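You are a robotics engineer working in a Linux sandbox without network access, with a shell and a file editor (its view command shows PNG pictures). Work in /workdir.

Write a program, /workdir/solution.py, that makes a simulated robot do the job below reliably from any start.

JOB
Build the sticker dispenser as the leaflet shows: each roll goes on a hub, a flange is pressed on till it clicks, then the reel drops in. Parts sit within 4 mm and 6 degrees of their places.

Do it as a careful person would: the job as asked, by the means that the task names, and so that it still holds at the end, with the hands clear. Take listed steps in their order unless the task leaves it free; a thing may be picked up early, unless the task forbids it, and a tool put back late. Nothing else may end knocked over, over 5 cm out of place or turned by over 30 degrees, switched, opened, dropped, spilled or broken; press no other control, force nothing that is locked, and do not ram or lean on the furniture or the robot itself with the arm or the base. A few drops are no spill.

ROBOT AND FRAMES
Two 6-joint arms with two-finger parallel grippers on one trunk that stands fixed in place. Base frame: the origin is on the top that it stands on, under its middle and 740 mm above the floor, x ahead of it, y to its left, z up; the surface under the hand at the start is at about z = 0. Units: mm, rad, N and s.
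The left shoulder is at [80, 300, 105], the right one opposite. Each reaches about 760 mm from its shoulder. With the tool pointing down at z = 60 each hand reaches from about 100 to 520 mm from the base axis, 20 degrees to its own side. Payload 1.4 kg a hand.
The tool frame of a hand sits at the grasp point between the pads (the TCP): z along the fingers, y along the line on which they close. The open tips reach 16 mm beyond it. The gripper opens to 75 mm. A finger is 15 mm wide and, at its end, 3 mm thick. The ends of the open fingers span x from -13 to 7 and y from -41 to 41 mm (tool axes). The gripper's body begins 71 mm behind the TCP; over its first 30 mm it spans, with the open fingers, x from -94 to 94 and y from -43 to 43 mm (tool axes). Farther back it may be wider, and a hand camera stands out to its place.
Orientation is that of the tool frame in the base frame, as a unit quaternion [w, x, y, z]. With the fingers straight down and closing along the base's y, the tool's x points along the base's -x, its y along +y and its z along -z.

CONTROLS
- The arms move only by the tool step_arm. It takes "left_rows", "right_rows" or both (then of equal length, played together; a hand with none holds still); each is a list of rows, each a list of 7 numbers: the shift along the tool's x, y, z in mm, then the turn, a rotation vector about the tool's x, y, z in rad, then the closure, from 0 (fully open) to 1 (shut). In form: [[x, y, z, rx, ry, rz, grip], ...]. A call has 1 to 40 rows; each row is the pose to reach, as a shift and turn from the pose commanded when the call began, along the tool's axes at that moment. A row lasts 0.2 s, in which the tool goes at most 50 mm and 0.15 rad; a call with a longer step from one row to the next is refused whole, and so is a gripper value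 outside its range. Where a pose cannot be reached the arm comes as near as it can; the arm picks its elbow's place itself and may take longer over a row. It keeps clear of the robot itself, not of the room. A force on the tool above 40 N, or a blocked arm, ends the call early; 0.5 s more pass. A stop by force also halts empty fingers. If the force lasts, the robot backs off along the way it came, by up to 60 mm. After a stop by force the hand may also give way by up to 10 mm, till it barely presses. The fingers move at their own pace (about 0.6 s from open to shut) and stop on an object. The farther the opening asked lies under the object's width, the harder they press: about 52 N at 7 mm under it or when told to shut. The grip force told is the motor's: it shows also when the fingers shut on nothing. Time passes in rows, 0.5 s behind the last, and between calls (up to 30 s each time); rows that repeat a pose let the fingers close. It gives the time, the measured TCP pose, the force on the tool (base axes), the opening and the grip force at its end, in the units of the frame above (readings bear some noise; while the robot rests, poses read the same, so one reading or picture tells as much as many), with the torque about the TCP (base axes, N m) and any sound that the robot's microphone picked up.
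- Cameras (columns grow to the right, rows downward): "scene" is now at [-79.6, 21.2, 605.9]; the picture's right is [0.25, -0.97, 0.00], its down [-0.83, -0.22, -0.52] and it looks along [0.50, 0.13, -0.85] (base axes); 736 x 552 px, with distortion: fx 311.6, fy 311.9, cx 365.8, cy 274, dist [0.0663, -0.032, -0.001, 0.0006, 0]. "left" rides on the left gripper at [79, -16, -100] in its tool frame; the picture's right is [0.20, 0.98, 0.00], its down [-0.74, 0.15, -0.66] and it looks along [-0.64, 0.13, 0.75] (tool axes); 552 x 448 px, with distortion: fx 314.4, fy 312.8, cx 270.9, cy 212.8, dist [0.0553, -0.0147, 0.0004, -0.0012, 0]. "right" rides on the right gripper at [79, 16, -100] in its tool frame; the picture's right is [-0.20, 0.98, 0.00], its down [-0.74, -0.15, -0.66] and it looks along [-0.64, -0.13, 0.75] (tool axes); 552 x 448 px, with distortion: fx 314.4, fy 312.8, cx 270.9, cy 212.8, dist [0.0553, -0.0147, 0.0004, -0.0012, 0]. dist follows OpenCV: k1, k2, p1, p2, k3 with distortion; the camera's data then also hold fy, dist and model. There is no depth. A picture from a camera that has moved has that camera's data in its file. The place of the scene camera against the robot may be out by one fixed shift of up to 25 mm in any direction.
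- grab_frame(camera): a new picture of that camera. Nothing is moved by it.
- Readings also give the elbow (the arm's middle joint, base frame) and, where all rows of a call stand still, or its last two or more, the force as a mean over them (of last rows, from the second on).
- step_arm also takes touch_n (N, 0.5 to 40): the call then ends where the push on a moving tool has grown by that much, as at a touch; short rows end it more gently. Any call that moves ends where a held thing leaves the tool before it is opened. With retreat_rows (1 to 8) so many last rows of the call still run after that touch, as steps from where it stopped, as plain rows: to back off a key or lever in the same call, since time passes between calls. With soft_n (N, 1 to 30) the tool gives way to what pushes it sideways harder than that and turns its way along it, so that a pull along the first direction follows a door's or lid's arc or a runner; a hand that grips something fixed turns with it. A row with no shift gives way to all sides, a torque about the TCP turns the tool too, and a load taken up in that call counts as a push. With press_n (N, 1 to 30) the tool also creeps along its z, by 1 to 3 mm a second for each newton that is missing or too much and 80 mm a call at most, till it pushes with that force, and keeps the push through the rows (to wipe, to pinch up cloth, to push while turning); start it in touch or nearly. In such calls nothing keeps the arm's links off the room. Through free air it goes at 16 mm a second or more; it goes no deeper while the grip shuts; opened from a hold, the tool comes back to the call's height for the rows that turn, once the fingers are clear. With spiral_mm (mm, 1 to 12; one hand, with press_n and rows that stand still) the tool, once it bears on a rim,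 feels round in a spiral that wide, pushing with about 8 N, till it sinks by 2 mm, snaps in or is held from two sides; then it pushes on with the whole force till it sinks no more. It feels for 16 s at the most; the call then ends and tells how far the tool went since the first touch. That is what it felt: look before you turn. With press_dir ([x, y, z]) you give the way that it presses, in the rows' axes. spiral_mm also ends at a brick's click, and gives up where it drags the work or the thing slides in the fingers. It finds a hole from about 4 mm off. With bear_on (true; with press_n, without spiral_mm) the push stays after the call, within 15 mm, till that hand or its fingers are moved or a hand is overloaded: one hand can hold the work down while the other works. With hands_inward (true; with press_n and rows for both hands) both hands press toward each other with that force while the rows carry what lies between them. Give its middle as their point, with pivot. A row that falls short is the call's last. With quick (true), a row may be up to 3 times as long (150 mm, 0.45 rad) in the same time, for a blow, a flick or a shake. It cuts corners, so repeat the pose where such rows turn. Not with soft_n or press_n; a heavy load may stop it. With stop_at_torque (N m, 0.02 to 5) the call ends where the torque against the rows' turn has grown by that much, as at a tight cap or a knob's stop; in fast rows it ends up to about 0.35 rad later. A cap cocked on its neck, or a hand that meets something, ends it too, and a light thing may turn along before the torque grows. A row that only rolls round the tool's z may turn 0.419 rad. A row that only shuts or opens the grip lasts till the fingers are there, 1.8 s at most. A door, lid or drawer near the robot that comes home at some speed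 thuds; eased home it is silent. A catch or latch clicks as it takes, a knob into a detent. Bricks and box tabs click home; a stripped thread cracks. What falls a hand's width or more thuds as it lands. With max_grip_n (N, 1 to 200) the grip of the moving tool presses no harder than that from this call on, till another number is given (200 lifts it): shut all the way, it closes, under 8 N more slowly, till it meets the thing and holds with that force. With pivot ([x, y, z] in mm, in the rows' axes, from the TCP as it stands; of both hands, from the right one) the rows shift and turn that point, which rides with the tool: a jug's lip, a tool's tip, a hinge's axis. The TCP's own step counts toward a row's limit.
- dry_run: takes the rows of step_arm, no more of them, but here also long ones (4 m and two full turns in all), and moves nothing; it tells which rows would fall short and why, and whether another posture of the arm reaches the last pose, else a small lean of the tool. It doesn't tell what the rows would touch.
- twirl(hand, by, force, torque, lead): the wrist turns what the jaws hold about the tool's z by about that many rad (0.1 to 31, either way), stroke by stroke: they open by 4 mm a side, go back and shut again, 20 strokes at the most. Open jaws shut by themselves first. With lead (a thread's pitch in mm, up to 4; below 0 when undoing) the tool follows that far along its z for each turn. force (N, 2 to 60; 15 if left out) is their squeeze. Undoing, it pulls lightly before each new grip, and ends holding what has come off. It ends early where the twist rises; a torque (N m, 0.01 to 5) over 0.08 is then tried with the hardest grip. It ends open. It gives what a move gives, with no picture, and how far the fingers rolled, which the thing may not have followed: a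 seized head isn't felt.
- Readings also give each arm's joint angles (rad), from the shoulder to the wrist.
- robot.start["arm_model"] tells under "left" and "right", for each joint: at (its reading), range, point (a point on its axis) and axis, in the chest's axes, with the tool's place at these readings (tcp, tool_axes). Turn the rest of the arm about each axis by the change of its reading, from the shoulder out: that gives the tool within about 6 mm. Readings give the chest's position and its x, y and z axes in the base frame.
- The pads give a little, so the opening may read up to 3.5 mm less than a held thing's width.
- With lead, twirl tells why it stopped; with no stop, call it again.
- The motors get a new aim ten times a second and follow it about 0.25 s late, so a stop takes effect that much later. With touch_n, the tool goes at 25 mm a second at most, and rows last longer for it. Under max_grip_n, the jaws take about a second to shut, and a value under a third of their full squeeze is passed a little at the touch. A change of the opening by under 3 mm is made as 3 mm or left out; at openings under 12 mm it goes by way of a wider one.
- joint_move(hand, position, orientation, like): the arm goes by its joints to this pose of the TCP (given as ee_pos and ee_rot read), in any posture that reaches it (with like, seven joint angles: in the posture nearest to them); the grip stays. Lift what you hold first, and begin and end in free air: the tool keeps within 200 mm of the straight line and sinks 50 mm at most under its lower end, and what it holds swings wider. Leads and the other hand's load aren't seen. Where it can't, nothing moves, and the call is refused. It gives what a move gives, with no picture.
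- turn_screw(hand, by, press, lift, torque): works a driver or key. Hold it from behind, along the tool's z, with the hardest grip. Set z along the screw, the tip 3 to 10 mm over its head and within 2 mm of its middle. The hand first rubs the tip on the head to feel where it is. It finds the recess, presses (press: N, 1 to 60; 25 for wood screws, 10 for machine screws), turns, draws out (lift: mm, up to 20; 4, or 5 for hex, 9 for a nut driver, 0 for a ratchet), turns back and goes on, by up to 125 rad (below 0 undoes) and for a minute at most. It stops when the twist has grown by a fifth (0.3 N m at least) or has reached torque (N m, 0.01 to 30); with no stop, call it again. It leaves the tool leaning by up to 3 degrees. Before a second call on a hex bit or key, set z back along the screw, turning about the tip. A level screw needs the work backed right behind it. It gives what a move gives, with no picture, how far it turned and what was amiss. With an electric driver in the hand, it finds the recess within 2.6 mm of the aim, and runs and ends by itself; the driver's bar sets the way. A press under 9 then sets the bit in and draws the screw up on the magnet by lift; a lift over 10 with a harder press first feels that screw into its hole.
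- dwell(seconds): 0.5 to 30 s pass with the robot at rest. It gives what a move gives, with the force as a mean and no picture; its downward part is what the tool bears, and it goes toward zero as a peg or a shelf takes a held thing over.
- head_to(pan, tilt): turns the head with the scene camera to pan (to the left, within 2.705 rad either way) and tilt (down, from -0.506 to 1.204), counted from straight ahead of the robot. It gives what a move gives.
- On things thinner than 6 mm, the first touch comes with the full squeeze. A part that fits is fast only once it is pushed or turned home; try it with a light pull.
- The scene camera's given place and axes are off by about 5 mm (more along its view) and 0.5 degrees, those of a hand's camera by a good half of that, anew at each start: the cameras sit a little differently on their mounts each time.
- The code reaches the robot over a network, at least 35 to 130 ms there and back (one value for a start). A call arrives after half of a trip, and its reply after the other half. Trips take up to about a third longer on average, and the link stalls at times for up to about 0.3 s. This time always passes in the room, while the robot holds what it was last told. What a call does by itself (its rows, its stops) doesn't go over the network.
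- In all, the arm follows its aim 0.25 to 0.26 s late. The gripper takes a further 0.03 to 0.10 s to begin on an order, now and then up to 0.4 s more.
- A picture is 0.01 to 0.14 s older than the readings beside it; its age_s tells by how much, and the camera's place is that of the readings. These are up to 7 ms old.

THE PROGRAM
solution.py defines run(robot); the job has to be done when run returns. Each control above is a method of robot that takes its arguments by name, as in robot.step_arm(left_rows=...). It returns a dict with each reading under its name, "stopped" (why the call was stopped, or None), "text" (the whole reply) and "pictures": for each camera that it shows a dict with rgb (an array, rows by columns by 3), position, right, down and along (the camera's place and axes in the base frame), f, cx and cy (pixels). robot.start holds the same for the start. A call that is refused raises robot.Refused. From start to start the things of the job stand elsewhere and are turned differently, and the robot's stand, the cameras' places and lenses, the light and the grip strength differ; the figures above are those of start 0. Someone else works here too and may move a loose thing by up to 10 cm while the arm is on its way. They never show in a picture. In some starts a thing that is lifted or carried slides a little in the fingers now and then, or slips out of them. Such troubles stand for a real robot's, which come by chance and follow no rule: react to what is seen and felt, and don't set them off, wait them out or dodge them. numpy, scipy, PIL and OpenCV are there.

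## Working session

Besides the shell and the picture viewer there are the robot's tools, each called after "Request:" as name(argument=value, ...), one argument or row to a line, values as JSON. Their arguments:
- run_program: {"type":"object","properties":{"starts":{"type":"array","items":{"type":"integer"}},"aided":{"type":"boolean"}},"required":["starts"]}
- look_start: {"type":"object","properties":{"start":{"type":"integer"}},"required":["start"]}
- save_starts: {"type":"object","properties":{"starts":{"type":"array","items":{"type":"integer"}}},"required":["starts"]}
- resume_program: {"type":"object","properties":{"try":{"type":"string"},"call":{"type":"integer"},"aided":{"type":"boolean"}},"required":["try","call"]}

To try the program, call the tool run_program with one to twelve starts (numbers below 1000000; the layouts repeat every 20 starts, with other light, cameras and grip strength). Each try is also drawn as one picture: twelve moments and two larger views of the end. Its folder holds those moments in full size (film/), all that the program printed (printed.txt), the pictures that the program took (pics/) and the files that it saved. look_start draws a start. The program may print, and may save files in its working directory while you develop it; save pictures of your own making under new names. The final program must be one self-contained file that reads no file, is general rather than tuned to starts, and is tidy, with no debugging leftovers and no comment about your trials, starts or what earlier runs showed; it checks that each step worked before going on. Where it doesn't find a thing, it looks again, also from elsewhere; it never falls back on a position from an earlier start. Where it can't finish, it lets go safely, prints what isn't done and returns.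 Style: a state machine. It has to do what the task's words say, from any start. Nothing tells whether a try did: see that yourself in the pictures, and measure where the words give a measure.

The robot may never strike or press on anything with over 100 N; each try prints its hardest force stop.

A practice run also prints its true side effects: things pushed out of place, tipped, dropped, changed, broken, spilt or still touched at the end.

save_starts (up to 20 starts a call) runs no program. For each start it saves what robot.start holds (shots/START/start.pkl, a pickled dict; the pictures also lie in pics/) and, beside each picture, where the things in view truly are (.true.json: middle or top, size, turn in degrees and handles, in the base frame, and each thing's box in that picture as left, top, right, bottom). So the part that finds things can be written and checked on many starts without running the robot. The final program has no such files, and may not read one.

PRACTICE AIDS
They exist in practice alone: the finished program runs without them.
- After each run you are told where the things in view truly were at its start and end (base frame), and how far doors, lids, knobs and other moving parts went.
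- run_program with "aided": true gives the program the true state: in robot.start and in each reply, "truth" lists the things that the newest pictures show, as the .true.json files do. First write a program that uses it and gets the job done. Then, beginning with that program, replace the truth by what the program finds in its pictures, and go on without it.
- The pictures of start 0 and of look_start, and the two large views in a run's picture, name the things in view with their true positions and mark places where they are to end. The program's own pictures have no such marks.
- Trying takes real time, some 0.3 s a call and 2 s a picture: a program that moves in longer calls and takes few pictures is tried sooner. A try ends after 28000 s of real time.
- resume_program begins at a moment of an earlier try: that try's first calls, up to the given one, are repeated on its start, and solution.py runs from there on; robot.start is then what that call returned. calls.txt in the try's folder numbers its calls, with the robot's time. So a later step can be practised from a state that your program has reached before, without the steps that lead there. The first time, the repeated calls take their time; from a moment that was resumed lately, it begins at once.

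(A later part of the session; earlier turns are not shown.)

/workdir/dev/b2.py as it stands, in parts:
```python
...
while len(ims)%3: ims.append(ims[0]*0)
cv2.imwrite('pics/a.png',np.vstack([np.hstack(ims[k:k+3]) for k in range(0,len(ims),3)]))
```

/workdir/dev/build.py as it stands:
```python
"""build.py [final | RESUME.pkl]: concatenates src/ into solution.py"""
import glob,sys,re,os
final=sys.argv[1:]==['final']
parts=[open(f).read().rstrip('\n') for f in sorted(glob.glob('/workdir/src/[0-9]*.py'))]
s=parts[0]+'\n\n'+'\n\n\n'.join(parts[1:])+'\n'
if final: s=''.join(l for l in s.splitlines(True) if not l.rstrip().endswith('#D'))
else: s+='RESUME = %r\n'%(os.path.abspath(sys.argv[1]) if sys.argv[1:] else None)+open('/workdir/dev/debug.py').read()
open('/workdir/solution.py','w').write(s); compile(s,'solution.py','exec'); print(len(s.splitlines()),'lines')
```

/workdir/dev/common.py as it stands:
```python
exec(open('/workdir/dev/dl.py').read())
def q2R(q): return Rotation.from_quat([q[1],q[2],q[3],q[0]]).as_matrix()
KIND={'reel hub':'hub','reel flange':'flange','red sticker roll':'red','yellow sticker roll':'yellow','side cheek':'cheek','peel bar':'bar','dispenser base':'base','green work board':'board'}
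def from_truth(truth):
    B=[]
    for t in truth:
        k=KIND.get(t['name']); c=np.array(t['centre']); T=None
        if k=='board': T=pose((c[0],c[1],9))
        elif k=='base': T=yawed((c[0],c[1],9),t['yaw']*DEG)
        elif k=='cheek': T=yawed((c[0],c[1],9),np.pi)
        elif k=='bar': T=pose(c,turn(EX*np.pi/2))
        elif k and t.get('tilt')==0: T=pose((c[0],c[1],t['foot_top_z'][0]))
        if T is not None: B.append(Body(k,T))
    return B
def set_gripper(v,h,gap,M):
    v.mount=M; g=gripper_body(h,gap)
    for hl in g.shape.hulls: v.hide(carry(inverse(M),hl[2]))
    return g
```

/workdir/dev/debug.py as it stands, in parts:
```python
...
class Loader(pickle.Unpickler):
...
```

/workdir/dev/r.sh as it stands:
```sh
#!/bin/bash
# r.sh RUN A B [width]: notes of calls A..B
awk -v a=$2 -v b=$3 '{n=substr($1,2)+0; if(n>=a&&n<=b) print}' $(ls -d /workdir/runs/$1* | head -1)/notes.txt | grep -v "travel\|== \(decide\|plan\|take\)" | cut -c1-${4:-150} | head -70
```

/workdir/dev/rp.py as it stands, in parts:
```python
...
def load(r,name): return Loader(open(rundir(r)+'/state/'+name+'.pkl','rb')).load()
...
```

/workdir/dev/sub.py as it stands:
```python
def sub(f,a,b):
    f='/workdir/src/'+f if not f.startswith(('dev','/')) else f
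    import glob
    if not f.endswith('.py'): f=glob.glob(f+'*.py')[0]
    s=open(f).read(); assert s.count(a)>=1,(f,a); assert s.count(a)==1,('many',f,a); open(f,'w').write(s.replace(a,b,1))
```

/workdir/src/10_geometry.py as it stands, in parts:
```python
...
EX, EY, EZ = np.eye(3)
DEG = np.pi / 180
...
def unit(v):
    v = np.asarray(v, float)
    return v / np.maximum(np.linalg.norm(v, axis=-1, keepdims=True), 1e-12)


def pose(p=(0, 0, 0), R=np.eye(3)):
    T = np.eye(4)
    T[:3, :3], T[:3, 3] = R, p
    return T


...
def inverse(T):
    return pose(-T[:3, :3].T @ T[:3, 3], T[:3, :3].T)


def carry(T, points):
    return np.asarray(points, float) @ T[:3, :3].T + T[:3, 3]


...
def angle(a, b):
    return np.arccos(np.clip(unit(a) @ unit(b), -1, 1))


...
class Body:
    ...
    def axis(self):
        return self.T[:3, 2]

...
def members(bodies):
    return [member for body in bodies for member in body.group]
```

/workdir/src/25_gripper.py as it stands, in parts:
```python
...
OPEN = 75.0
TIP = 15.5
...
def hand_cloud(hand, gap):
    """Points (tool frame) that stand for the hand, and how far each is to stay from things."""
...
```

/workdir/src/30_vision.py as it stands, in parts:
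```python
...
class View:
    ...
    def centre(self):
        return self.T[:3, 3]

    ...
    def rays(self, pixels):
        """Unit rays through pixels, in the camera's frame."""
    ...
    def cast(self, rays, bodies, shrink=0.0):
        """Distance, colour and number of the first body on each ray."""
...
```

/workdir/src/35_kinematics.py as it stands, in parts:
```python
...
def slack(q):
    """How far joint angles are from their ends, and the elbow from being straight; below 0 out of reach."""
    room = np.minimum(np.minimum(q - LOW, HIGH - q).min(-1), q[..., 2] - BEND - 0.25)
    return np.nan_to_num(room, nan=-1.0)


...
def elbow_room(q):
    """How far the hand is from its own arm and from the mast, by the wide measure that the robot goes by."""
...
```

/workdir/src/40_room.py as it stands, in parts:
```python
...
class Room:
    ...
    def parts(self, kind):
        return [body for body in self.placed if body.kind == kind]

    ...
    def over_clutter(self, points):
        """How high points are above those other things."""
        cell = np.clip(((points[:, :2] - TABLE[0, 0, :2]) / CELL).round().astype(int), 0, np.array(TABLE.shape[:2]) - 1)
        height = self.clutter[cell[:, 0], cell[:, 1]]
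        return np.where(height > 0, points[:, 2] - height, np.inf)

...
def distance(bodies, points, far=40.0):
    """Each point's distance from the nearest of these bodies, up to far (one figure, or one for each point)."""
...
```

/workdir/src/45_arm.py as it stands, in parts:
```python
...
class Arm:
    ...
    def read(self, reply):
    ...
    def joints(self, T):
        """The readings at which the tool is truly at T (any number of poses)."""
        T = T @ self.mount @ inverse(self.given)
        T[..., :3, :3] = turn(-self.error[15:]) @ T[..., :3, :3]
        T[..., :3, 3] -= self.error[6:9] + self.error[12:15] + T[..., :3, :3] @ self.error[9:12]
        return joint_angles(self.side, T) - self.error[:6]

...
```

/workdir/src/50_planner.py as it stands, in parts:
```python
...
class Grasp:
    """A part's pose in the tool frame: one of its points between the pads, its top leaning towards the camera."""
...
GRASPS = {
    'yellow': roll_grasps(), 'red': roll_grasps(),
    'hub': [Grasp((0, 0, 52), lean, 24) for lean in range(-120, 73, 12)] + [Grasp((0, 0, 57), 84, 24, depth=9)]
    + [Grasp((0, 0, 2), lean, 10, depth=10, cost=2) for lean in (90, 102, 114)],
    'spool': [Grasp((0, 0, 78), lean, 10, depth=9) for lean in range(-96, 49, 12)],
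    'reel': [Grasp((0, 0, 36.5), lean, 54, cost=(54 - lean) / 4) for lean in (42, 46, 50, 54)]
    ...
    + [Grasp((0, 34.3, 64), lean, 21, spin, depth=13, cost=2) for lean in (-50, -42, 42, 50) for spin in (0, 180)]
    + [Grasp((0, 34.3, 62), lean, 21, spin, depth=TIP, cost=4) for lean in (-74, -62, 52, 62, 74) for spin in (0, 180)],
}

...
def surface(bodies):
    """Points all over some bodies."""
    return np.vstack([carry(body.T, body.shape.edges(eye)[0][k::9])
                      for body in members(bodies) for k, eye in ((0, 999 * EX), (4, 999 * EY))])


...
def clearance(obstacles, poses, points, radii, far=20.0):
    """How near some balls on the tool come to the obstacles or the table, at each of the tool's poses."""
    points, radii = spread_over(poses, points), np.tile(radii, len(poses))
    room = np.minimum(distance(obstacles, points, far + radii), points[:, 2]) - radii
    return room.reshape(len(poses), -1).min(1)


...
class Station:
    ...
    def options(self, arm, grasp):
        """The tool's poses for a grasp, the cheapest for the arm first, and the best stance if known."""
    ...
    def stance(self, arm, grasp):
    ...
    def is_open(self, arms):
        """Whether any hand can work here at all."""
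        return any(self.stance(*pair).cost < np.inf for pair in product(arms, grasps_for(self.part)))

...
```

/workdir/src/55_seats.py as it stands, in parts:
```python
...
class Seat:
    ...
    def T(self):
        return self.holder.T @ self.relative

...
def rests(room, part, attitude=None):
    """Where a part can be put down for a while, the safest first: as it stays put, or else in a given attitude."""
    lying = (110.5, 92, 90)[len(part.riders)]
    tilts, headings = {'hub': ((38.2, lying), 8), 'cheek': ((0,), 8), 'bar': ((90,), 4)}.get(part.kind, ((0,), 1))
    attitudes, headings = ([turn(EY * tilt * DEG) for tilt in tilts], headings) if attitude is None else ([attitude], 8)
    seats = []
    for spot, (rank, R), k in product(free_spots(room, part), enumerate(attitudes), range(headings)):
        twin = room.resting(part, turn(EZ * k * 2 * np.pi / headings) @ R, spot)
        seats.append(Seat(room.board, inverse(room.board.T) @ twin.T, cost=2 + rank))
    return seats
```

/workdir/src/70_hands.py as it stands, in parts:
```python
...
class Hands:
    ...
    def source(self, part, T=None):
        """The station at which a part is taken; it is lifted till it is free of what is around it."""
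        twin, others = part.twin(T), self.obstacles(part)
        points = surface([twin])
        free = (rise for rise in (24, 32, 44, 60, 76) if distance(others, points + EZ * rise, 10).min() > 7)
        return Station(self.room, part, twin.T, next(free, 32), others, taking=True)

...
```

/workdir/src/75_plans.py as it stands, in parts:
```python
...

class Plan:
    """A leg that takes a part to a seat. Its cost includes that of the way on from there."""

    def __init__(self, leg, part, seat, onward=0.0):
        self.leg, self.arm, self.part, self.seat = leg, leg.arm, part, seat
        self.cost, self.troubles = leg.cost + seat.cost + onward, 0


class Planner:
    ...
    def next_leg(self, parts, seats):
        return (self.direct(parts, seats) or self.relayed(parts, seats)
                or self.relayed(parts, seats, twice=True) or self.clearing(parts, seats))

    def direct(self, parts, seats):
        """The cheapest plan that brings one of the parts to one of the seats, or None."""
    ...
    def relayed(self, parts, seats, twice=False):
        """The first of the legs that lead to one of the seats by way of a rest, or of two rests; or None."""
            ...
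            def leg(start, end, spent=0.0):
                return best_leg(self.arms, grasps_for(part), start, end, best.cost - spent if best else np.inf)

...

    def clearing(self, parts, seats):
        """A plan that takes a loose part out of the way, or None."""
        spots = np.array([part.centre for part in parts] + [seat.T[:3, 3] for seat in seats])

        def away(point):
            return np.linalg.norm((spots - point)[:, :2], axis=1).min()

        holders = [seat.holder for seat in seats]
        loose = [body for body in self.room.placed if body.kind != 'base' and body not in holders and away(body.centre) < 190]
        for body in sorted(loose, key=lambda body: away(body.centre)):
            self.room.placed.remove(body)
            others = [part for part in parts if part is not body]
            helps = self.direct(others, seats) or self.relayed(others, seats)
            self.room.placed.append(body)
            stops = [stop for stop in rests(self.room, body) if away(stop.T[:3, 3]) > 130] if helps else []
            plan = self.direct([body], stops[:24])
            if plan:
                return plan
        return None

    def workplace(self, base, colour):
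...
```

```bash
cd /workdir; cat > dev/why.py <<'E'
"""why(job,part,station): per grasp reasons"""
def why(job,st,grasps):
    for g in grasps:
        out=[]
        for a in job.arms:
            poses,costs,_=st.options(a,g); T=poses[0]
            q=a.joints(np.array([T,T@pose((0,0,-36))]))
            pts,rad=hand_cloud(a.name,min(g.width+11,OPEN))
            empty=np.array([T@pose((0,0,-b)) for b in (0,10,22,36)])
            cl={b.kind:round(float(clearance([b],empty,pts,rad).min()),1) for b in st.obstacles}
            k=min(cl,key=cl.get)
            out.append('%s opt %5.1f slack %5.2f elb %4.0f near %s %s own %.1f -> %.1f'%(a.name[0],costs[0],slack(q).min(),elbow_room(q).min(),k,cl[k],clearance(st.part.group,empty,pts,rad,far=3).min(),st.stance(a,g).cost))
        print(g.lean,g.width,'tilt %3.0f'%(angle(-T[:3,2],EZ)/DEG),' | '.join(out))
E
python3 - <<'E'
exec(open('/workdir/dev/rp.py').read()); exec(open('/workdir/dev/why.py').read())
for job in [load('034_start48','job_plan0064')]+[Loader(open('/tmp/bad_1_%d.pkl'%k,'rb')).load() for k in (6,10)]:
    part=[p for p in job.room.parts('cheek') if abs(p.axis[2])<0.8][0]
    print(part.centre.round(),part.axis.round(2)); st=job.hands.source(part)
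    gs=[g for g in GRASPS['cheek'] if g.width>15 and (part.T@inverse(g.T))[2,2]<-0.5]
    why(job,st,gs)
E
cat src/35_kinematics.py
```

```text
[ 485. -186.   20.] [ 0.9 -0.  -0.3]
-50 21 tilt  59 l opt   inf slack -1.00 elb  244 near board -34.5 own -34.5 -> inf | r opt   inf slack -1.00 elb  269 near board -34.5 own -34.5 -> inf
50 21 tilt  59 l opt   inf slack -1.00 elb  253 near board -27.4 own -27.4 -> inf | r opt   inf slack -1.00 elb  280 near board -27.3 own -27.3 -> inf
-74 21 tilt  35 l opt   inf slack -1.00 elb  239 near board 4.0 own 1.8 -> inf | r opt   inf slack -1.00 elb  272 near board 4.0 own 1.8 -> inf
-62 21 tilt  47 l opt   inf slack -1.00 elb  248 near board -9.4 own -9.4 -> inf | r opt   inf slack -1.00 elb  270 near board -9.4 own -9.4 -> inf
52 21 tilt  57 l opt   inf slack -1.00 elb  254 near board -20.2 own -20.2 -> inf | r opt   inf slack -1.00 elb  280 near board -20.2 own -20.2 -> inf
62 21 tilt  47 l opt   inf slack -1.00 elb  259 near board 4.2 own 1.8 -> inf | r opt   inf slack -1.00 elb  281 near board 4.2 own 1.8 -> inf
74 21 tilt  35 l opt   inf slack -1.00 elb  267 near board 4.2 own 1.0 -> inf | r opt   inf slack -1.00 elb  282 near board 4.2 own 1.0 -> inf
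[456. 156.  34.] [-0.5  0.9  0. ]
-50 21 tilt  40 l opt   inf slack -0.06 elb  159 near base -11.0 own 1.1 -> inf | r opt   inf slack -1.00 elb  275 near base -11.0 own 1.1 -> inf
-42 21 tilt  48 l opt   inf slack -0.06 elb  155 near base -12.1 own 1.4 -> inf | r opt   inf slack -1.00 elb  271 near base -12.1 own 1.4 -> inf
42 21 tilt  48 l opt   1.4 slack  0.80 elb  177 near base -10.8 own 1.8 -> inf | r opt   inf slack -1.00 elb  265 near base -10.8 own 1.8 -> inf
50 21 tilt  40 l opt   1.0 slack  0.94 elb  179 near base -7.5 own 1.8 -> inf | r opt   inf slack -1.00 elb  270 near base -7.5 own 1.8 -> inf
-74 21 tilt  16 l opt   inf slack -0.13 elb  176 near base -25.3 own 1.8 -> inf | r opt   inf slack -1.00 elb  284 near base -25.3 own 1.8 -> inf
-62 21 tilt  28 l opt   inf slack -0.08 elb  168 near base -7.2 own 1.8 -> inf | r opt   inf slack -1.00 elb  282 near base -7.2 own 1.8 -> inf
52 21 tilt  38 l opt   0.9 slack  0.92 elb  180 near base -6.4 own 1.8 -> inf | r opt   inf slack -1.00 elb  271 near base -6.4 own 1.8 -> inf
62 21 tilt  28 l opt   0.5 slack  0.75 elb  180 near base -4.1 own 1.8 -> inf | r opt   inf slack -1.00 elb  276 near base -4.1 own 1.8 -> inf
74 21 tilt  16 l opt   0.2 slack  0.55 elb  172 near base 3.4 own 1.0 -> 3.5 | r opt   inf slack -1.00 elb  281 near base 3.4 own 1.0 -> inf
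[330.  47.  34.] [ 0.9 -0.4  0. ]
-50 21 tilt  40 l opt   inf slack -1.00 elb  285 near hub -8.8 own 1.1 -> inf | r opt   inf slack -0.34 elb   98 near hub -8.8 own 1.1 -> inf
-42 21 tilt  48 l opt   inf slack -1.00 elb  284 near hub -9.5 own 1.4 -> inf | r opt   inf slack -1.00 elb  114 near hub -9.5 own 1.4 -> inf
42 21 tilt  48 l opt   inf slack -1.00 elb  283 near hub -9.1 own 1.8 -> inf | r opt   inf slack -0.41 elb   87 near hub -9.1 own 1.8 -> inf
50 21 tilt  40 l opt   inf slack -1.00 elb  283 near hub -6.5 own 1.8 -> inf | r opt   inf slack -0.21 elb  113 near hub -6.5 own 1.8 -> inf
-74 21 tilt  16 l opt   inf slack -1.00 elb  286 near hub -5.7 own 1.8 -> inf | r opt   2.4 slack  0.11 elb  169 near hub -5.7 own 1.8 -> inf
-62 21 tilt  28 l opt   inf slack -1.00 elb  285 near hub -6.5 own 1.8 -> inf | r opt   inf slack -0.08 elb  142 near hub -6.5 own 1.8 -> inf
52 21 tilt  38 l opt   inf slack -1.00 elb  283 near hub -6.9 own 1.8 -> inf | r opt   inf slack -0.18 elb  117 near hub -6.9 own 1.8 -> inf
62 21 tilt  28 l opt   inf slack -1.00 elb   59 near hub -5.5 own 1.8 -> inf | r opt   inf slack  0.01 elb  142 near hub -5.5 own 1.8 -> inf
74 21 tilt  16 l opt   inf slack -0.76 elb  104 near base 7.2 own 1.0 -> inf | r opt   1.7 slack  0.16 elb  167 near base 7.2 own 1.0 -> 3.8
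# ---------------------------------------------------------------- the arms' geometry

LOW = np.array([-2.583, -1.536, 0.035, -1.536, 0.035, -2.059])
HIGH = np.array([3.019, 2.059, 3.054, 1.536, 3.107, 2.059])
UPPER, FORE, BEND, WRIST, HAND, CRANK = 264.0, 252.24, 0.2402, 73.9, 166.4, 44.0
HAND_BALLS = np.array([(-24, 3, -47, 66), (-51, -4, -86, 67), (86, -22, -116, 9)], float)
MAST = np.array([(0, 0, 0), (-200, 0, 600)], float)
DOWN, SHOULDER = np.diag([-1.0, 1.0, -1.0]), np.eye(6)[1]


def foot_of(side):
    return np.array([60, 300 * side, 105.0])


def skeleton(side, q):
    """Shoulder, elbow and the wrist's two joints at these joint angles, and the tool's pose."""
    heading = turn(-EZ * side * q[0])
    pitches = np.array([q[1], q[1] + q[2] - BEND, q[1] + q[2] + q[3]])
    links = np.c_[np.sin(pitches), np.zeros(3), np.cos(pitches)] * [[UPPER], [FORE], [WRIST]]
    points = foot_of(side) + np.cumsum(np.vstack([20 * EX, links]), 0) @ heading.T
    R = heading @ turn(EY * pitches[2]) @ turn(-EX * side * (q[4] - np.pi / 2)) @ turn(-EZ * side * q[5])
    return points, pose(points[3] + R @ [CRANK, 0, HAND], R)


def joint_angles(side, T):
    """The joint angles for tool poses (any number of them); NaN where the arm is too short."""
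    R = T[..., :3, :3]
    x, y, z = np.moveaxis(T[..., :3, 3] - R @ [CRANK, 0, HAND] - foot_of(side), -1, 0)
    heading = np.arctan2(y, x)
    c, s = np.cos(heading)[..., None], np.sin(heading)[..., None]
    out, across = c * R[..., 0, :] + s * R[..., 1, :], c * R[..., 1, :] - s * R[..., 0, :]
    pitch = (np.arctan2(out[..., 2], R[..., 2, 2]) + 1) % (2 * np.pi) - 1
    u, v = np.hypot(x, y) - 20 - WRIST * np.sin(pitch), z - WRIST * np.cos(pitch)
    cosine = (u * u + v * v - UPPER ** 2 - FORE ** 2) / (2 * UPPER * FORE)
    elbow = np.arccos(np.where(abs(cosine) <= 1, cosine, np.nan))
    lean = np.arctan2(u, v) - np.arctan2(FORE * np.sin(elbow), UPPER + FORE * np.cos(elbow))
    return np.stack([-side * heading, lean, elbow + BEND, pitch - lean - elbow - BEND,
                     np.pi / 2 + side * np.arcsin(np.clip(across[..., 2], -1, 1)),
                     -side * np.arctan2(across[..., 0], across[..., 1])], -1)


def slack(q):
    """How far joint angles are from their ends, and the elbow from being straight; below 0 out of reach."""
    room = np.minimum(np.minimum(q - LOW, HIGH - q).min(-1), q[..., 2] - BEND - 0.25)
    return np.nan_to_num(room, nan=-1.0)


def from_segment(points, a, b):
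    along = np.clip(((points - a) * (b - a)).sum(-1) / ((b - a) ** 2).sum(-1), 0, 1)
    return np.linalg.norm(points - a - along[..., None] * (b - a), axis=-1)


def elbow_room(q):
    """How far the hand is from its own arm and from the mast, by the wide measure that the robot goes by."""
    flat = np.nan_to_num(q).reshape(-1, 6)
    pitches = np.cumsum(flat[:, 1:4], 1) - [0, BEND, 0]
    links = np.stack([np.sin(pitches), 0 * pitches, np.cos(pitches)], 2) * [[UPPER], [FORE], [WRIST]]
    R = Rotation.from_euler('YXZ', np.c_[pitches[:, 2], np.pi / 2 - flat[:, 4], -flat[:, 5]]).as_matrix()
    balls = np.moveaxis(R @ (HAND_BALLS[:, :3] + [CRANK, 0, HAND]).T, 2, 0) + links.sum(1) + 20 * EX
    c, s = np.cos(flat[:, 0]), np.sin(flat[:, 0])
    mast = [np.stack([c * x - s * y, s * x + c * y, z + 0 * c], 1) for x, y, z in MAST - foot_of(1)]
    room = np.min([from_segment(balls, 20 * EX, 20 * EX + links[:, 0]) - 52,
                   from_segment(balls, 0 * EZ, -105 * EZ) - 68, from_segment(balls, *mast) - 64], axis=0)
    return (room - HAND_BALLS[:, 3:]).min(0).reshape(q.shape[:-1])


def tilted(p, heading, tilt):
    """A tool pose with the fingers down, then tipped forward by tilt, then turned to a heading."""
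    return pose(p, turn(EZ * heading) @ turn(-EY * tilt) @ DOWN)


def arm_balls(side, q):
    """Centres and radii of a chain of balls that covers an arm."""
    points, T = skeleton(side, q)
    chain = np.vstack([foot_of(side) * [1, 1, 0.2], points, carry(T, [(-44, 0, -90), (-10, 0, -20)])])
    return chain, np.array([52, 50, 58, 44, 44, 68, 58])
```

```bash
cd /workdir; python3 - <<'E'
exec(open('/workdir/dev/sub.py').read())
sub('50',"""    + [Grasp((0, 34.3, 62), lean, 21, spin, depth=TIP, cost=4) for lean in (-74, -62, 52, 62, 74) for spin in (0, 180)],
""","""    + [Grasp((0, y, z), lean, width, spin, depth=TIP, cost=4) for y, z, width in ((34.3, 65, 21), (-40.8, 39, 8.4))
       for lean in (-120, -105, -90, -75, -62, 52, 62, 75, 90) for spin in (0, 180)],
""")
sub('55',"'cheek': ((0,), 8)","'cheek': ((0, 90, -90), 8)")
E
python3 dev/build.py; (timeout 560 python3 dev/c3.py 1 24 cheek > /tmp/c3a.txt 2>&1 &) ; python3 - <<'E'
exec(open('/workdir/dev/rp.py').read()); exec(open('/workdir/dev/why.py').read())
import time
job=load('034_start48','job_plan0064'); t=time.time()
p=job.planner.next_leg(job.parts,job.seats); print(p and (p.part.kind,p.leg.grasp.lean,p.seat.holder.kind,p.cost),time.time()-t)
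part=job.parts[0]; st=job.hands.source(part); job.arms=job.arms[1:]
why(job,st,[g for g in GRASPS['cheek'] if g.cost>3 and (part.T@inverse(g.T))[2,2]<-0.5])
E
sleep 120; cat /tmp/c3a.txt
```

```text
2611 lines
('cheek', -120, 'board', np.float64(37.96869533787439)) 0.4556269645690918
-120 21 tilt  11 r opt   0.6 slack  0.39 elb  163 near board 2.1 own 1.6 -> 5.5
-105 21 tilt   4 r opt   inf slack -1.00 elb  278 near board 3.5 own 1.8 -> inf
-90 21 tilt  19 r opt   inf slack -1.00 elb  275 near board 4.9 own 2.5 -> inf
-75 21 tilt  34 r opt   inf slack -1.00 elb  272 near board 6.2 own 2.3 -> inf
-62 21 tilt  47 r opt   inf slack -1.00 elb  270 near board -10.4 own -10.4 -> inf
52 21 tilt  57 r opt   inf slack -1.00 elb  280 near board -21.2 own -21.2 -> inf
62 21 tilt  47 r opt   inf slack -1.00 elb  281 near board 4.9 own 2.0 -> inf
75 21 tilt  34 r opt   inf slack -1.00 elb  282 near board 6.3 own 2.2 -> inf
90 21 tilt  19 r opt   inf slack -1.00 elb  109 near board 5.0 own 2.5 -> inf
-120 8.4 tilt  11 r opt   1.0 slack  0.35 elb  172 near hub -0.1 own 1.7 -> inf
-105 8.4 tilt   4 r opt   inf slack -1.00 elb   92 near leaflet 4.7 own 3.0 -> inf
-90 8.4 tilt  19 r opt   inf slack -1.00 elb  278 near leaflet -9.8 own 3.0 -> inf
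-75 8.4 tilt  34 r opt   inf slack -1.00 elb  273 near leaflet -32.6 own 3.0 -> inf
-62 8.4 tilt  47 r opt   inf slack -1.00 elb  269 near leaflet -19.8 own -2.0 -> inf
52 8.4 tilt  57 r opt   inf slack -1.00 elb  275 near leaflet -32.7 own -12.8 -> inf
62 8.4 tilt  47 r opt   inf slack -1.00 elb  276 near leaflet -13.3 own 3.0 -> inf
75 8.4 tilt  34 r opt   inf slack -1.00 elb  279 near leaflet 1.1 own 3.0 -> inf
90 8.4 tilt  19 r opt   inf slack -1.00 elb  109 near hub -1.9 own 2.6 -> inf
24
ok   0 start45/ cheek 2 [ 346. -246.    0.] 90 1s ('cheek', -62, 'board', 22)
ok   1 start53/ cheek 2 [436.  17.   0.] 90 2s ('cheek', -105, 'board', 31)
ok   2 start44/ cheek 1 [451.  33.   0.] -90 1s ('cheek', 62, 'board', 23)
ok   3 start45/ cheek 1 [432. 117.   0.] -90 1s ('cheek', -62, 'board', 25)
ok   4 start53/ cheek 1 [ 331. -159.    0.] 90 1s ('cheek', 42, 'board', 16)
ok   5 start39/ cheek 2 [458.  48.   0.] 90 1s ('cheek', 62, 'board', 21)
ok   6 start43/ cheek 1 [456. 156.   0.] 90 5s ('cheek', 90, 'board', 28)
ok   7 start54/ cheek 1 [378. 234.   0.] -90 1s ('cheek', -90, 'board', 32)
ok   8 start42/ cheek 1 [ 383. -322.    0.] -90 1s ('cheek', 62, 'board', 22)
ok   9 start41/ cheek 1 [424.   3.   0.] -90 0s ('cheek', -62, 'base', 19)
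ok   10 start54/ cheek 2 [330.  47.   0.] -90 1s ('cheek', 90, 'board', 31)
ok   11 start41/ cheek 2 [374. 222.   0.] 90 4s ('cheek', -90, 'board', 27)
ok   12 start52/ cheek 1 [273.  33.   0.] -90 1s ('cheek', 52, 'board', 23)
ok   13 start52/ cheek 1 [328.  -2.   0.] -90 2s ('cheek', -105, 'board', 32)
ok   14 start43/ cheek 1 [475. 127.   0.] 90 1s ('cheek', 42, 'board', 17)
ok   15 start58/ cheek 2 [390. -74.   0.] 90 1s ('cheek', 62, 'board', 21)
ok   16 start39/ cheek 1 [349. 178.   0.] 90 1s ('cheek', 62, 'board', 20)
ok   17 start39/ cheek 2 [447. -27.   0.] -90 0s ('cheek', -120, 'board', 38)
ok   18 start45/ cheek 1 [437. 134.   0.] -90 1s ('cheek', -90, 'board', 31)
ok   19 start42/ cheek 1 [ 380. -279.    0.] 90 3s ('cheek', 90, 'board', 30)
ok   20 start52/ cheek 2 [322. 204.   0.] 90 2s ('cheek', 52, 'board', 34)
ok   21 start43/ cheek 1 [409. 102.   0.] 90 1s ('cheek', 62, 'board', 25)
ok   22 start58/ cheek 1 [431. 187.   0.] 90 4s ('cheek', -90, 'board', 29)
ok   23 start43/ cheek 2 [450. 151.   0.] -90 0s ('cheek', 75, 'board', 33)
bad 0 of 24
```

```bash
cd /workdir; python3 - <<'E'
exec(open('/workdir/dev/rp.py').read())
def note(*a): pass
seen={}
for r in sorted(glob.glob('/workdir/runs/03[0-4]*'))[::-1]:
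    s=int(r.split('start')[1].split('_')[0])%20
    if s in seen or not glob.glob(r+'/state/job_survey*'): continue
    seen[s]=r
    for f in sorted(glob.glob(r+'/state/job_take*.pkl')):
        j=Loader(open(f,'rb')).load(); p=j.current.part
        for b in j.room.placed:
            if b is not p and b.kind!='base':
                d=distance(p.group,surface([b]),9).min()
                if d<4: print(s,f[14:25],f[-8:-4],p.kind,'tilt %.0f'%(angle(p.axis,EZ)/DEG),'w',j.current.leg.grasp.width,'|',b.kind,'tilt %.0f'%(angle(b.axis,EZ)/DEG),b.level,'d %.1f'%d)
print(sorted(seen))
E
```

```text
8 034_start48 0042 cheek tilt 0 w 21 | hub tilt 72 False d 0.8
5 032_start45 0047 cheek tilt 0 w 10 | hub tilt 73 False d 0.2
[0, 1, 2, 3, 4, 5, 6, 7, 8, 9, 10, 11, 12, 13, 14, 15, 16, 17, 18, 19]
```

```bash
cd /workdir; python3 - <<'E'
exec(open('/workdir/dev/sub.py').read())
sub('75',"""        return (self.direct(parts, seats) or self.relayed(parts, seats)
                or self.relayed(parts, seats, twice=True) or self.clearing(parts, seats))
""","""        plan = self.direct(parts, seats) or self.relayed(parts, seats) or self.relayed(parts, seats, twice=True)
        return self.unburdening(plan) or plan if plan else self.clearing(parts, seats)
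""")
sub('75',"""    def clearing(self, parts, seats):
        \"\"\"A plan that takes a loose part out of the way, or None.\"\"\"
        spots = np.array([part.centre for part in parts] + [seat.T[:3, 3] for seat in seats])

        def away(point):
            return np.linalg.norm((spots - point)[:, :2], axis=1).min()

        holders = [seat.holder for seat in seats]
        loose = [body for body in self.room.placed if body.kind != 'base' and body not in holders and away(body.centre) < 190]
        for body in sorted(loose, key=lambda body: away(body.centre)):
            self.room.placed.remove(body)
            others = [part for part in parts if part is not body]
            helps = self.direct(others, seats) or self.relayed(others, seats)
            self.room.placed.append(body)
            stops = [stop for stop in rests(self.room, body) if away(stop.T[:3, 3]) > 130] if helps else []
            plan = self.direct([body], stops[:24])
            if plan:
                return plan
        return None
""","""    def removal(self, body, things):
        \"\"\"A plan that takes a part to a rest well away from some parts and seats, or None.\"\"\"
        return self.direct([body], [stop for stop in rests(self.room, body) if apart(stop, things) > 130][:32])

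    def unburdening(self, plan):
        \"\"\"A plan that first takes away a hub that leans on the part of another plan, or None.\"\"\"
        for hub in self.room.parts('hub') if plan.part.kind != 'hub' else ():
            if not hub.level and distance([plan.part], surface([hub])).min() < 2:
                return self.removal(hub, [plan.part, plan.seat])
        return None

    def clearing(self, parts, seats):
        \"\"\"A plan that takes away a loose part that is in the way, or None.\"\"\"
        things, holders = parts + seats, [seat.holder for seat in seats]
        loose = [body for body in self.room.placed if body.kind != 'base' and body not in holders and apart(body, things) < 190]
        for body in sorted(loose, key=lambda body: apart(body, things)):
            self.room.placed.remove(body)
            others = [part for part in parts if part is not body]
            helps = self.direct(others, seats) or self.relayed(others, seats)
            self.room.placed.append(body)
            plan = helps and self.removal(body, things)
            if plan:
                return plan
        return None
""")
sub('75',"""class Plan:
""","""def apart(thing, others):
    \"\"\"How far across the table a part or a seat is from the nearest of some others.\"\"\"
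    return min(np.linalg.norm((thing.T - other.T)[:2, 3]) for other in others)


class Plan:
""")
E
python3 dev/build.py; python3 - <<'E'
exec(open('/workdir/dev/rp.py').read())
import time
for r,n in (('034_start48','job_plan0042'),('032_start45','job_plan0047'),('034_start48','job_plan0064')):
    job=load(r,n); t=time.time()
    p=job.planner.next_leg(job.parts,job.seats); print(p and (p.part.kind,p.leg.grasp.lean,p.seat.holder.kind,p.seat.T[:3,3].round(),p.cost),time.time()-t)
E
python3 dev/build.py runs/034_start48/state/job_decide0060.pkl
```

```text
2621 lines
('hub', -120, 'board', array([269., 307.,  44.]), np.float64(9.63110624526983)) 1.1132302284240723
('hub', -120, 'board', array([348., 313.,  44.]), np.float64(9.909396111257957)) 1.1303174495697021
('cheek', -120, 'board', array([ 249., -235.,   14.]), np.float64(37.96869533787439)) 0.32599902153015137
2621 lines
```

```bash
cd /workdir; python3 - <<'E'
exec(open('/workdir/dev/sub.py').read())
sub('75',"> 130][:32])","> 130])")
E
python3 dev/build.py; python3 - <<'E'
exec(open('/workdir/dev/rp.py').read())
import time
for r,n in (('034_start48','job_plan0042'),('032_start45','job_plan0047')):
    job=load(r,n); t=time.time()
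    p=job.planner.next_leg(job.parts,job.seats); print(p and (p.part.kind,p.part.centre.round(),p.arm.name,p.leg.grasp.lean,p.seat.holder.kind,p.seat.T[:3,3].round(),p.cost),time.time()-t)
E
python3 dev/build.py runs/034_start48/state/job_decide0060.pkl
```

```text
2621 lines
('hub', array([ 418., -152.,   44.]), 'left', -120, 'board', array([269., 307.,  44.]), np.float64(9.63110624526983)) 1.3413307666778564
('hub', array([ 428., -143.,   43.]), 'left', -120, 'board', array([348., 313.,  44.]), np.float64(9.909396111257957)) 1.6443219184875488
2621 lines
```

Request:
resume_program(
  try="034_start48",
  call=60,
  aided=true,
)

```text
start 48: the program ran to its end; ended at 679 s after 347 calls; force stops 0; side effects: none; picture: runs/035_start48/film.png
truly, at the start (base frame, mm): dispenser base middle [375.0, 30.0, 52.0], turned -90.0 degrees; side cheek middle [440.0, 230.0, 49.0], turned 180.0 degrees; reel hub middle [428.0, 171.0, 28.0], turned -175.0 degrees; yellow sticker roll middle [362.0, -292.0, 30.0], turned -112.0 degrees; side cheek middle [440.0, -170.0, 49.0], turned 180.0 degrees; reel hub middle [411.0, -144.0, 44.0], turned 93.0 degrees; red sticker roll middle [402.0, 346.0, 30.0], turned -128.0 degrees; peel bar middle [254.0, 30.0, 23.0], turned -90.0 degrees; reel flange middle [196.0, 260.0, 11.0], turned 98.0 degrees; reel flange middle [213.0, -189.0, 15.0], turned 63.0 degrees; yellow t-shirt middle [329.0, -528.0, 32.0], its own corners (two of the hem, then the upper outer ends) [[325.0, -449.0, 1.0], [333.0, -521.0, 1.0], [231.0, -577.0, 1.0], [406.0, -473.0, 1.0]], the middle of its top edge [307.0, -612.0, 5.0], 20% lying open; green work board middle [355.0, 30.0, 12.0], turned -90.0 degrees; sticker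 dispenser leaflet middle [631.0, 86.0, 133.0], turned -90.0 degrees; duster middle [282.0, 595.0, 20.0], its own corners [[341.0, 618.0, 1.0], [401.0, 563.0, 24.0], [206.0, 548.0, 1.0], [282.0, 695.0, 1.0]], 23% lying open
truly, at the end (base frame, mm): dispenser base middle [375.0, 30.0, 52.0], turned -90.0 degrees; side cheek middle [375.0, 117.0, 55.0], turned -90.0 degrees; reel hub middle [393.0, -17.0, 74.0], turned -180.0 degrees; yellow sticker roll middle [394.0, 77.0, 73.0], turned 0.0 degrees; side cheek middle [375.0, -57.0, 55.0], turned -90.0 degrees; reel hub middle [394.0, 77.0, 74.0], turned 180.0 degrees; red sticker roll middle [393.0, -17.0, 73.0], turned -180.0 degrees; peel bar middle [344.0, 32.0, 49.0], turned -90.0 degrees; reel flange middle [393.0, -45.0, 74.0], turned 0.0 degrees; reel flange middle [394.0, 105.0, 74.0], turned 0.0 degrees; duster middle [282.0, 595.0, 20.0], its own corners [[341.0, 618.0, 1.0], [401.0, 563.0, 24.0], [206.0, 548.0, 1.0], [282.0, 695.0, 1.0]], 23% lying open; yellow t-shirt middle [329.0, -528.0, 32.0], its own corners (two of the hem, then the upper outer ends) [[325.0, -449.0, 1.0], [333.0, -521.0, 1.0], [231.0, -577.0, 1.0], [406.0, -473.0, 1.0]], the middle of its top edge [307.0, -612.0, 5.0], 20% lying open
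The dispenser is built.
calls 407 t 679.4 real 717/899
```

```bash
cd /workdir; dev/r.sh 035_start48 60 175 150 | grep -v "look \|overview\|== " | head -70
```

```text
[64 121s] PLAN cheek 2 | cheek [ 484.6 -185.7   19.9] right lean -120 cost 38.12 to [ 249.2 -235.4   13.8] board
[66 128s] take miss 36.0 [-0.1 -0.5  0.9] [0.  0.3 0.3]
[68 131s] at grasp [-0.2  0.9  0. ]
[69 132s] gap 20.8 21 51.2
[73 139s] bring [ 0.1 -0.1 -0.2] [-0.  -0.  -0.1]
[77 142s] align [1.9 0.6 1.4] -> [1.8 0.4 1. ] [-0.  -0.4 -0.1]
[79 144s] entered 0 0.36 of 0.0 [1.  1.  2.3] spot [-0.2  0.3  0. ] off [-1.8 -0.3  0. ]
[82 147s] left cheek True False [388.9 148.5] [228.5 148.5] true [ 285.  -107.     4.5] err [ 0.5  0.3 -0.1]
[83 147s] PLAN cheek 2 | cheek [ 275.1 -263.1   13.7] right lean -62 cost 17.16 to [381.4 -65.1  15. ] base
[85 152s] take miss 36.0 [-3.3 -1.1 -2.2] [-0.2  0.5  0.4]
[87 154s] take miss 22 [0.7 0.6 0.9] [-0.1  0.   0.1]
[89 157s] at grasp [ 0.5  0.7 -0.1]
[90 158s] gap 20.5 21 51.0
[94 170s] bring [-0.  -0.3  0.3] [-0.1 -0.  -0.2]
[99 174s] align [-0.1 -0.3  0.8] -> [ 0.4 -0.2  1.5] [ 0.1 -0.1 -0. ]
[101 178s] entered 0 7.01 of 14.0 [-0.7  0.8  0. ] spot [-0.1 -0.4  0. ] off [-0.7  0.8  0. ]
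[102 180s] seated -0.35 [ 2.4 -0.6  1. ]
[103 182s] press 7 None -2.21 [-3.3  1.1  5.1] [-0.5  0.9  1.9] [-0.   0.   0.1]
[107 187s] left cheek True True [173.9   0.3] [0.8 0.3] true [87.  -0.  45.5] err [0.1 0.8 0.1]
[108 187s] workplaces [64.2 30.1 51.4 31.7]
[111 198s] PLAN the hub for the yellow roll | hub [ 408.7 -155.6   45.3] right lean -48 cost 6.17 to [ 341.7 -163.    11. ] board
[113 201s] take miss 36.0 [-0.4  1.8  2.5] [ 0.3 -0.   0.1]
[116 205s] at grasp [-0.2 -0.2  0.9]
[117 206s] gap 22.7 24 51.4
[121 211s] bring [ 0.  0. -0.] [-0.1  0.1  0. ]
[126 216s] align [ 0.4  0.  -0.2] -> [-0.   1.1 -0.2] [ 0.2 -0.2 -0. ]
[128 219s] entered 0 2.07 of 10 [ 0.1 -0.9  1.2] spot [-0.4 -0.2  0. ] off [-0.6 -0.4  0. ]
[129 220s] seated 0.02 [-1.   0.2  2.3]
[130 223s] press 7 None -1.46 [-1.9  0.   5.1] [0.5 1.8 1.5] [ 0.2 -0.1  0. ]
```

```bash
cd /workdir; python3 dev/build.py; (timeout 280 python3 dev/c3.py 2 40 roll > /tmp/c3a.txt 2>&1; timeout 280 python3 dev/c3.py 3 40 bar > /tmp/c3c.txt 2>&1 ) & timeout 560 python3 dev/c3.py 4 40 reel > /tmp/c3b.txt 2>&1; wait; for f in a b c; do grep -c ok /tmp/c3$f.txt; grep -v "^ok" /tmp/c3$f.txt; awk '{for(i=1;i<=NF;i++) if($i ~ /^[0-9]+s$/ && $i+0>10) print}' /tmp/c3$f.txt; done
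```

```text
2621 lines
37
25
FAIL 1 start43/ the yellow roll [378. 152.   0.] 90 5s None
FAIL 26 start54/ the red roll [267. 322.   0.] 90 2s None
FAIL 39 start43/ the red roll [402. 356.   0.] 90 2s None
bad 3 of 40
39
24
FAIL 20 start53/ the red reel [ 477. -266.    0.] 90 2s None
bad 1 of 40
34
12
FAIL 6 start53/ the bar [ 390. -231.    0.] 90 9s None
FAIL 8 start41/ the bar [410.  91.   0.] 90 10s None
FAIL 12 start52/ the bar [291.  77.   0.] 90 11s None
FAIL 14 start56/ the bar [ 400. -202.    0.] 90 8s None
FAIL 20 start52/ the bar [292.  55.   0.] 90 10s None
FAIL 33 start45/ the bar [410. -18.   0.] 90 9s None
bad 6 of 40
FAIL 12 start52/ the bar [291.  77.   0.] 90 11s None
```

```bash
cd /workdir; cat > dev/top.py <<'E'
"""top view of a job's room"""
def top(job,part=None,s=0.8):
    xs=np.arange(600,100,-1/s); ys=np.arange(450,-450,-1/s)
    P=np.stack(np.meshgrid(xs,ys,[0],indexing='ij'),3)[:,:,0].reshape(-1,3)
    eye=np.array([350,0,6000.]); rays=unit(P-eye); best=np.full(len(P),np.inf); col=np.full((len(P),3),120.)
    C={'board':(40,90,40),'base':(200,110,40),'cheek':(230,230,230),'hub':(20,20,20),'yellow':(0,210,230),'red':(30,30,220),'flange':(255,255,255),'bar':(200,200,120),'leaflet':(180,180,220)}
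    for b in members(job.room.bodies):
        d=b.shape.cast(carry(inverse(b.T),eye),rays@b.T[:3,:3])[0]; m=d<best; best[m]=d[m]
        col[m]=np.array((255,0,255) if b is part else C[b.kind])
    col[job.room.over_clutter(P)<0]=(90,160,160)
    return col.reshape(len(xs),len(ys),3).astype(np.uint8)
E
python3 - <<'E'
exec(open('/workdir/dev/rp.py').read()); exec(open('/workdir/dev/top.py').read())
ims=[]
for s,k in ((3,6),(3,8),(3,12),(3,14),(3,20),(3,33),(2,1),(2,26),(2,39),(4,20)):
    job=Loader(open('/tmp/bad_%d_%d.pkl'%(s,k),'rb')).load(); p=job.current.part
    im=top(job,p,0.55); cv2.putText(im,'%d_%d z%.0f open %s'%(s,k,p.centre[2],job.hands.source(p).is_open(job.arms)),(5,15),0,0.5,(0,255,255),1); ims.append(im)
ims+=[ims[0]*0]*2
cv2.imwrite('pics/a.png',np.vstack([np.hstack(ims[i:i+3]) for i in range(0,12,3)]))
E
```

```text
(no output)
```

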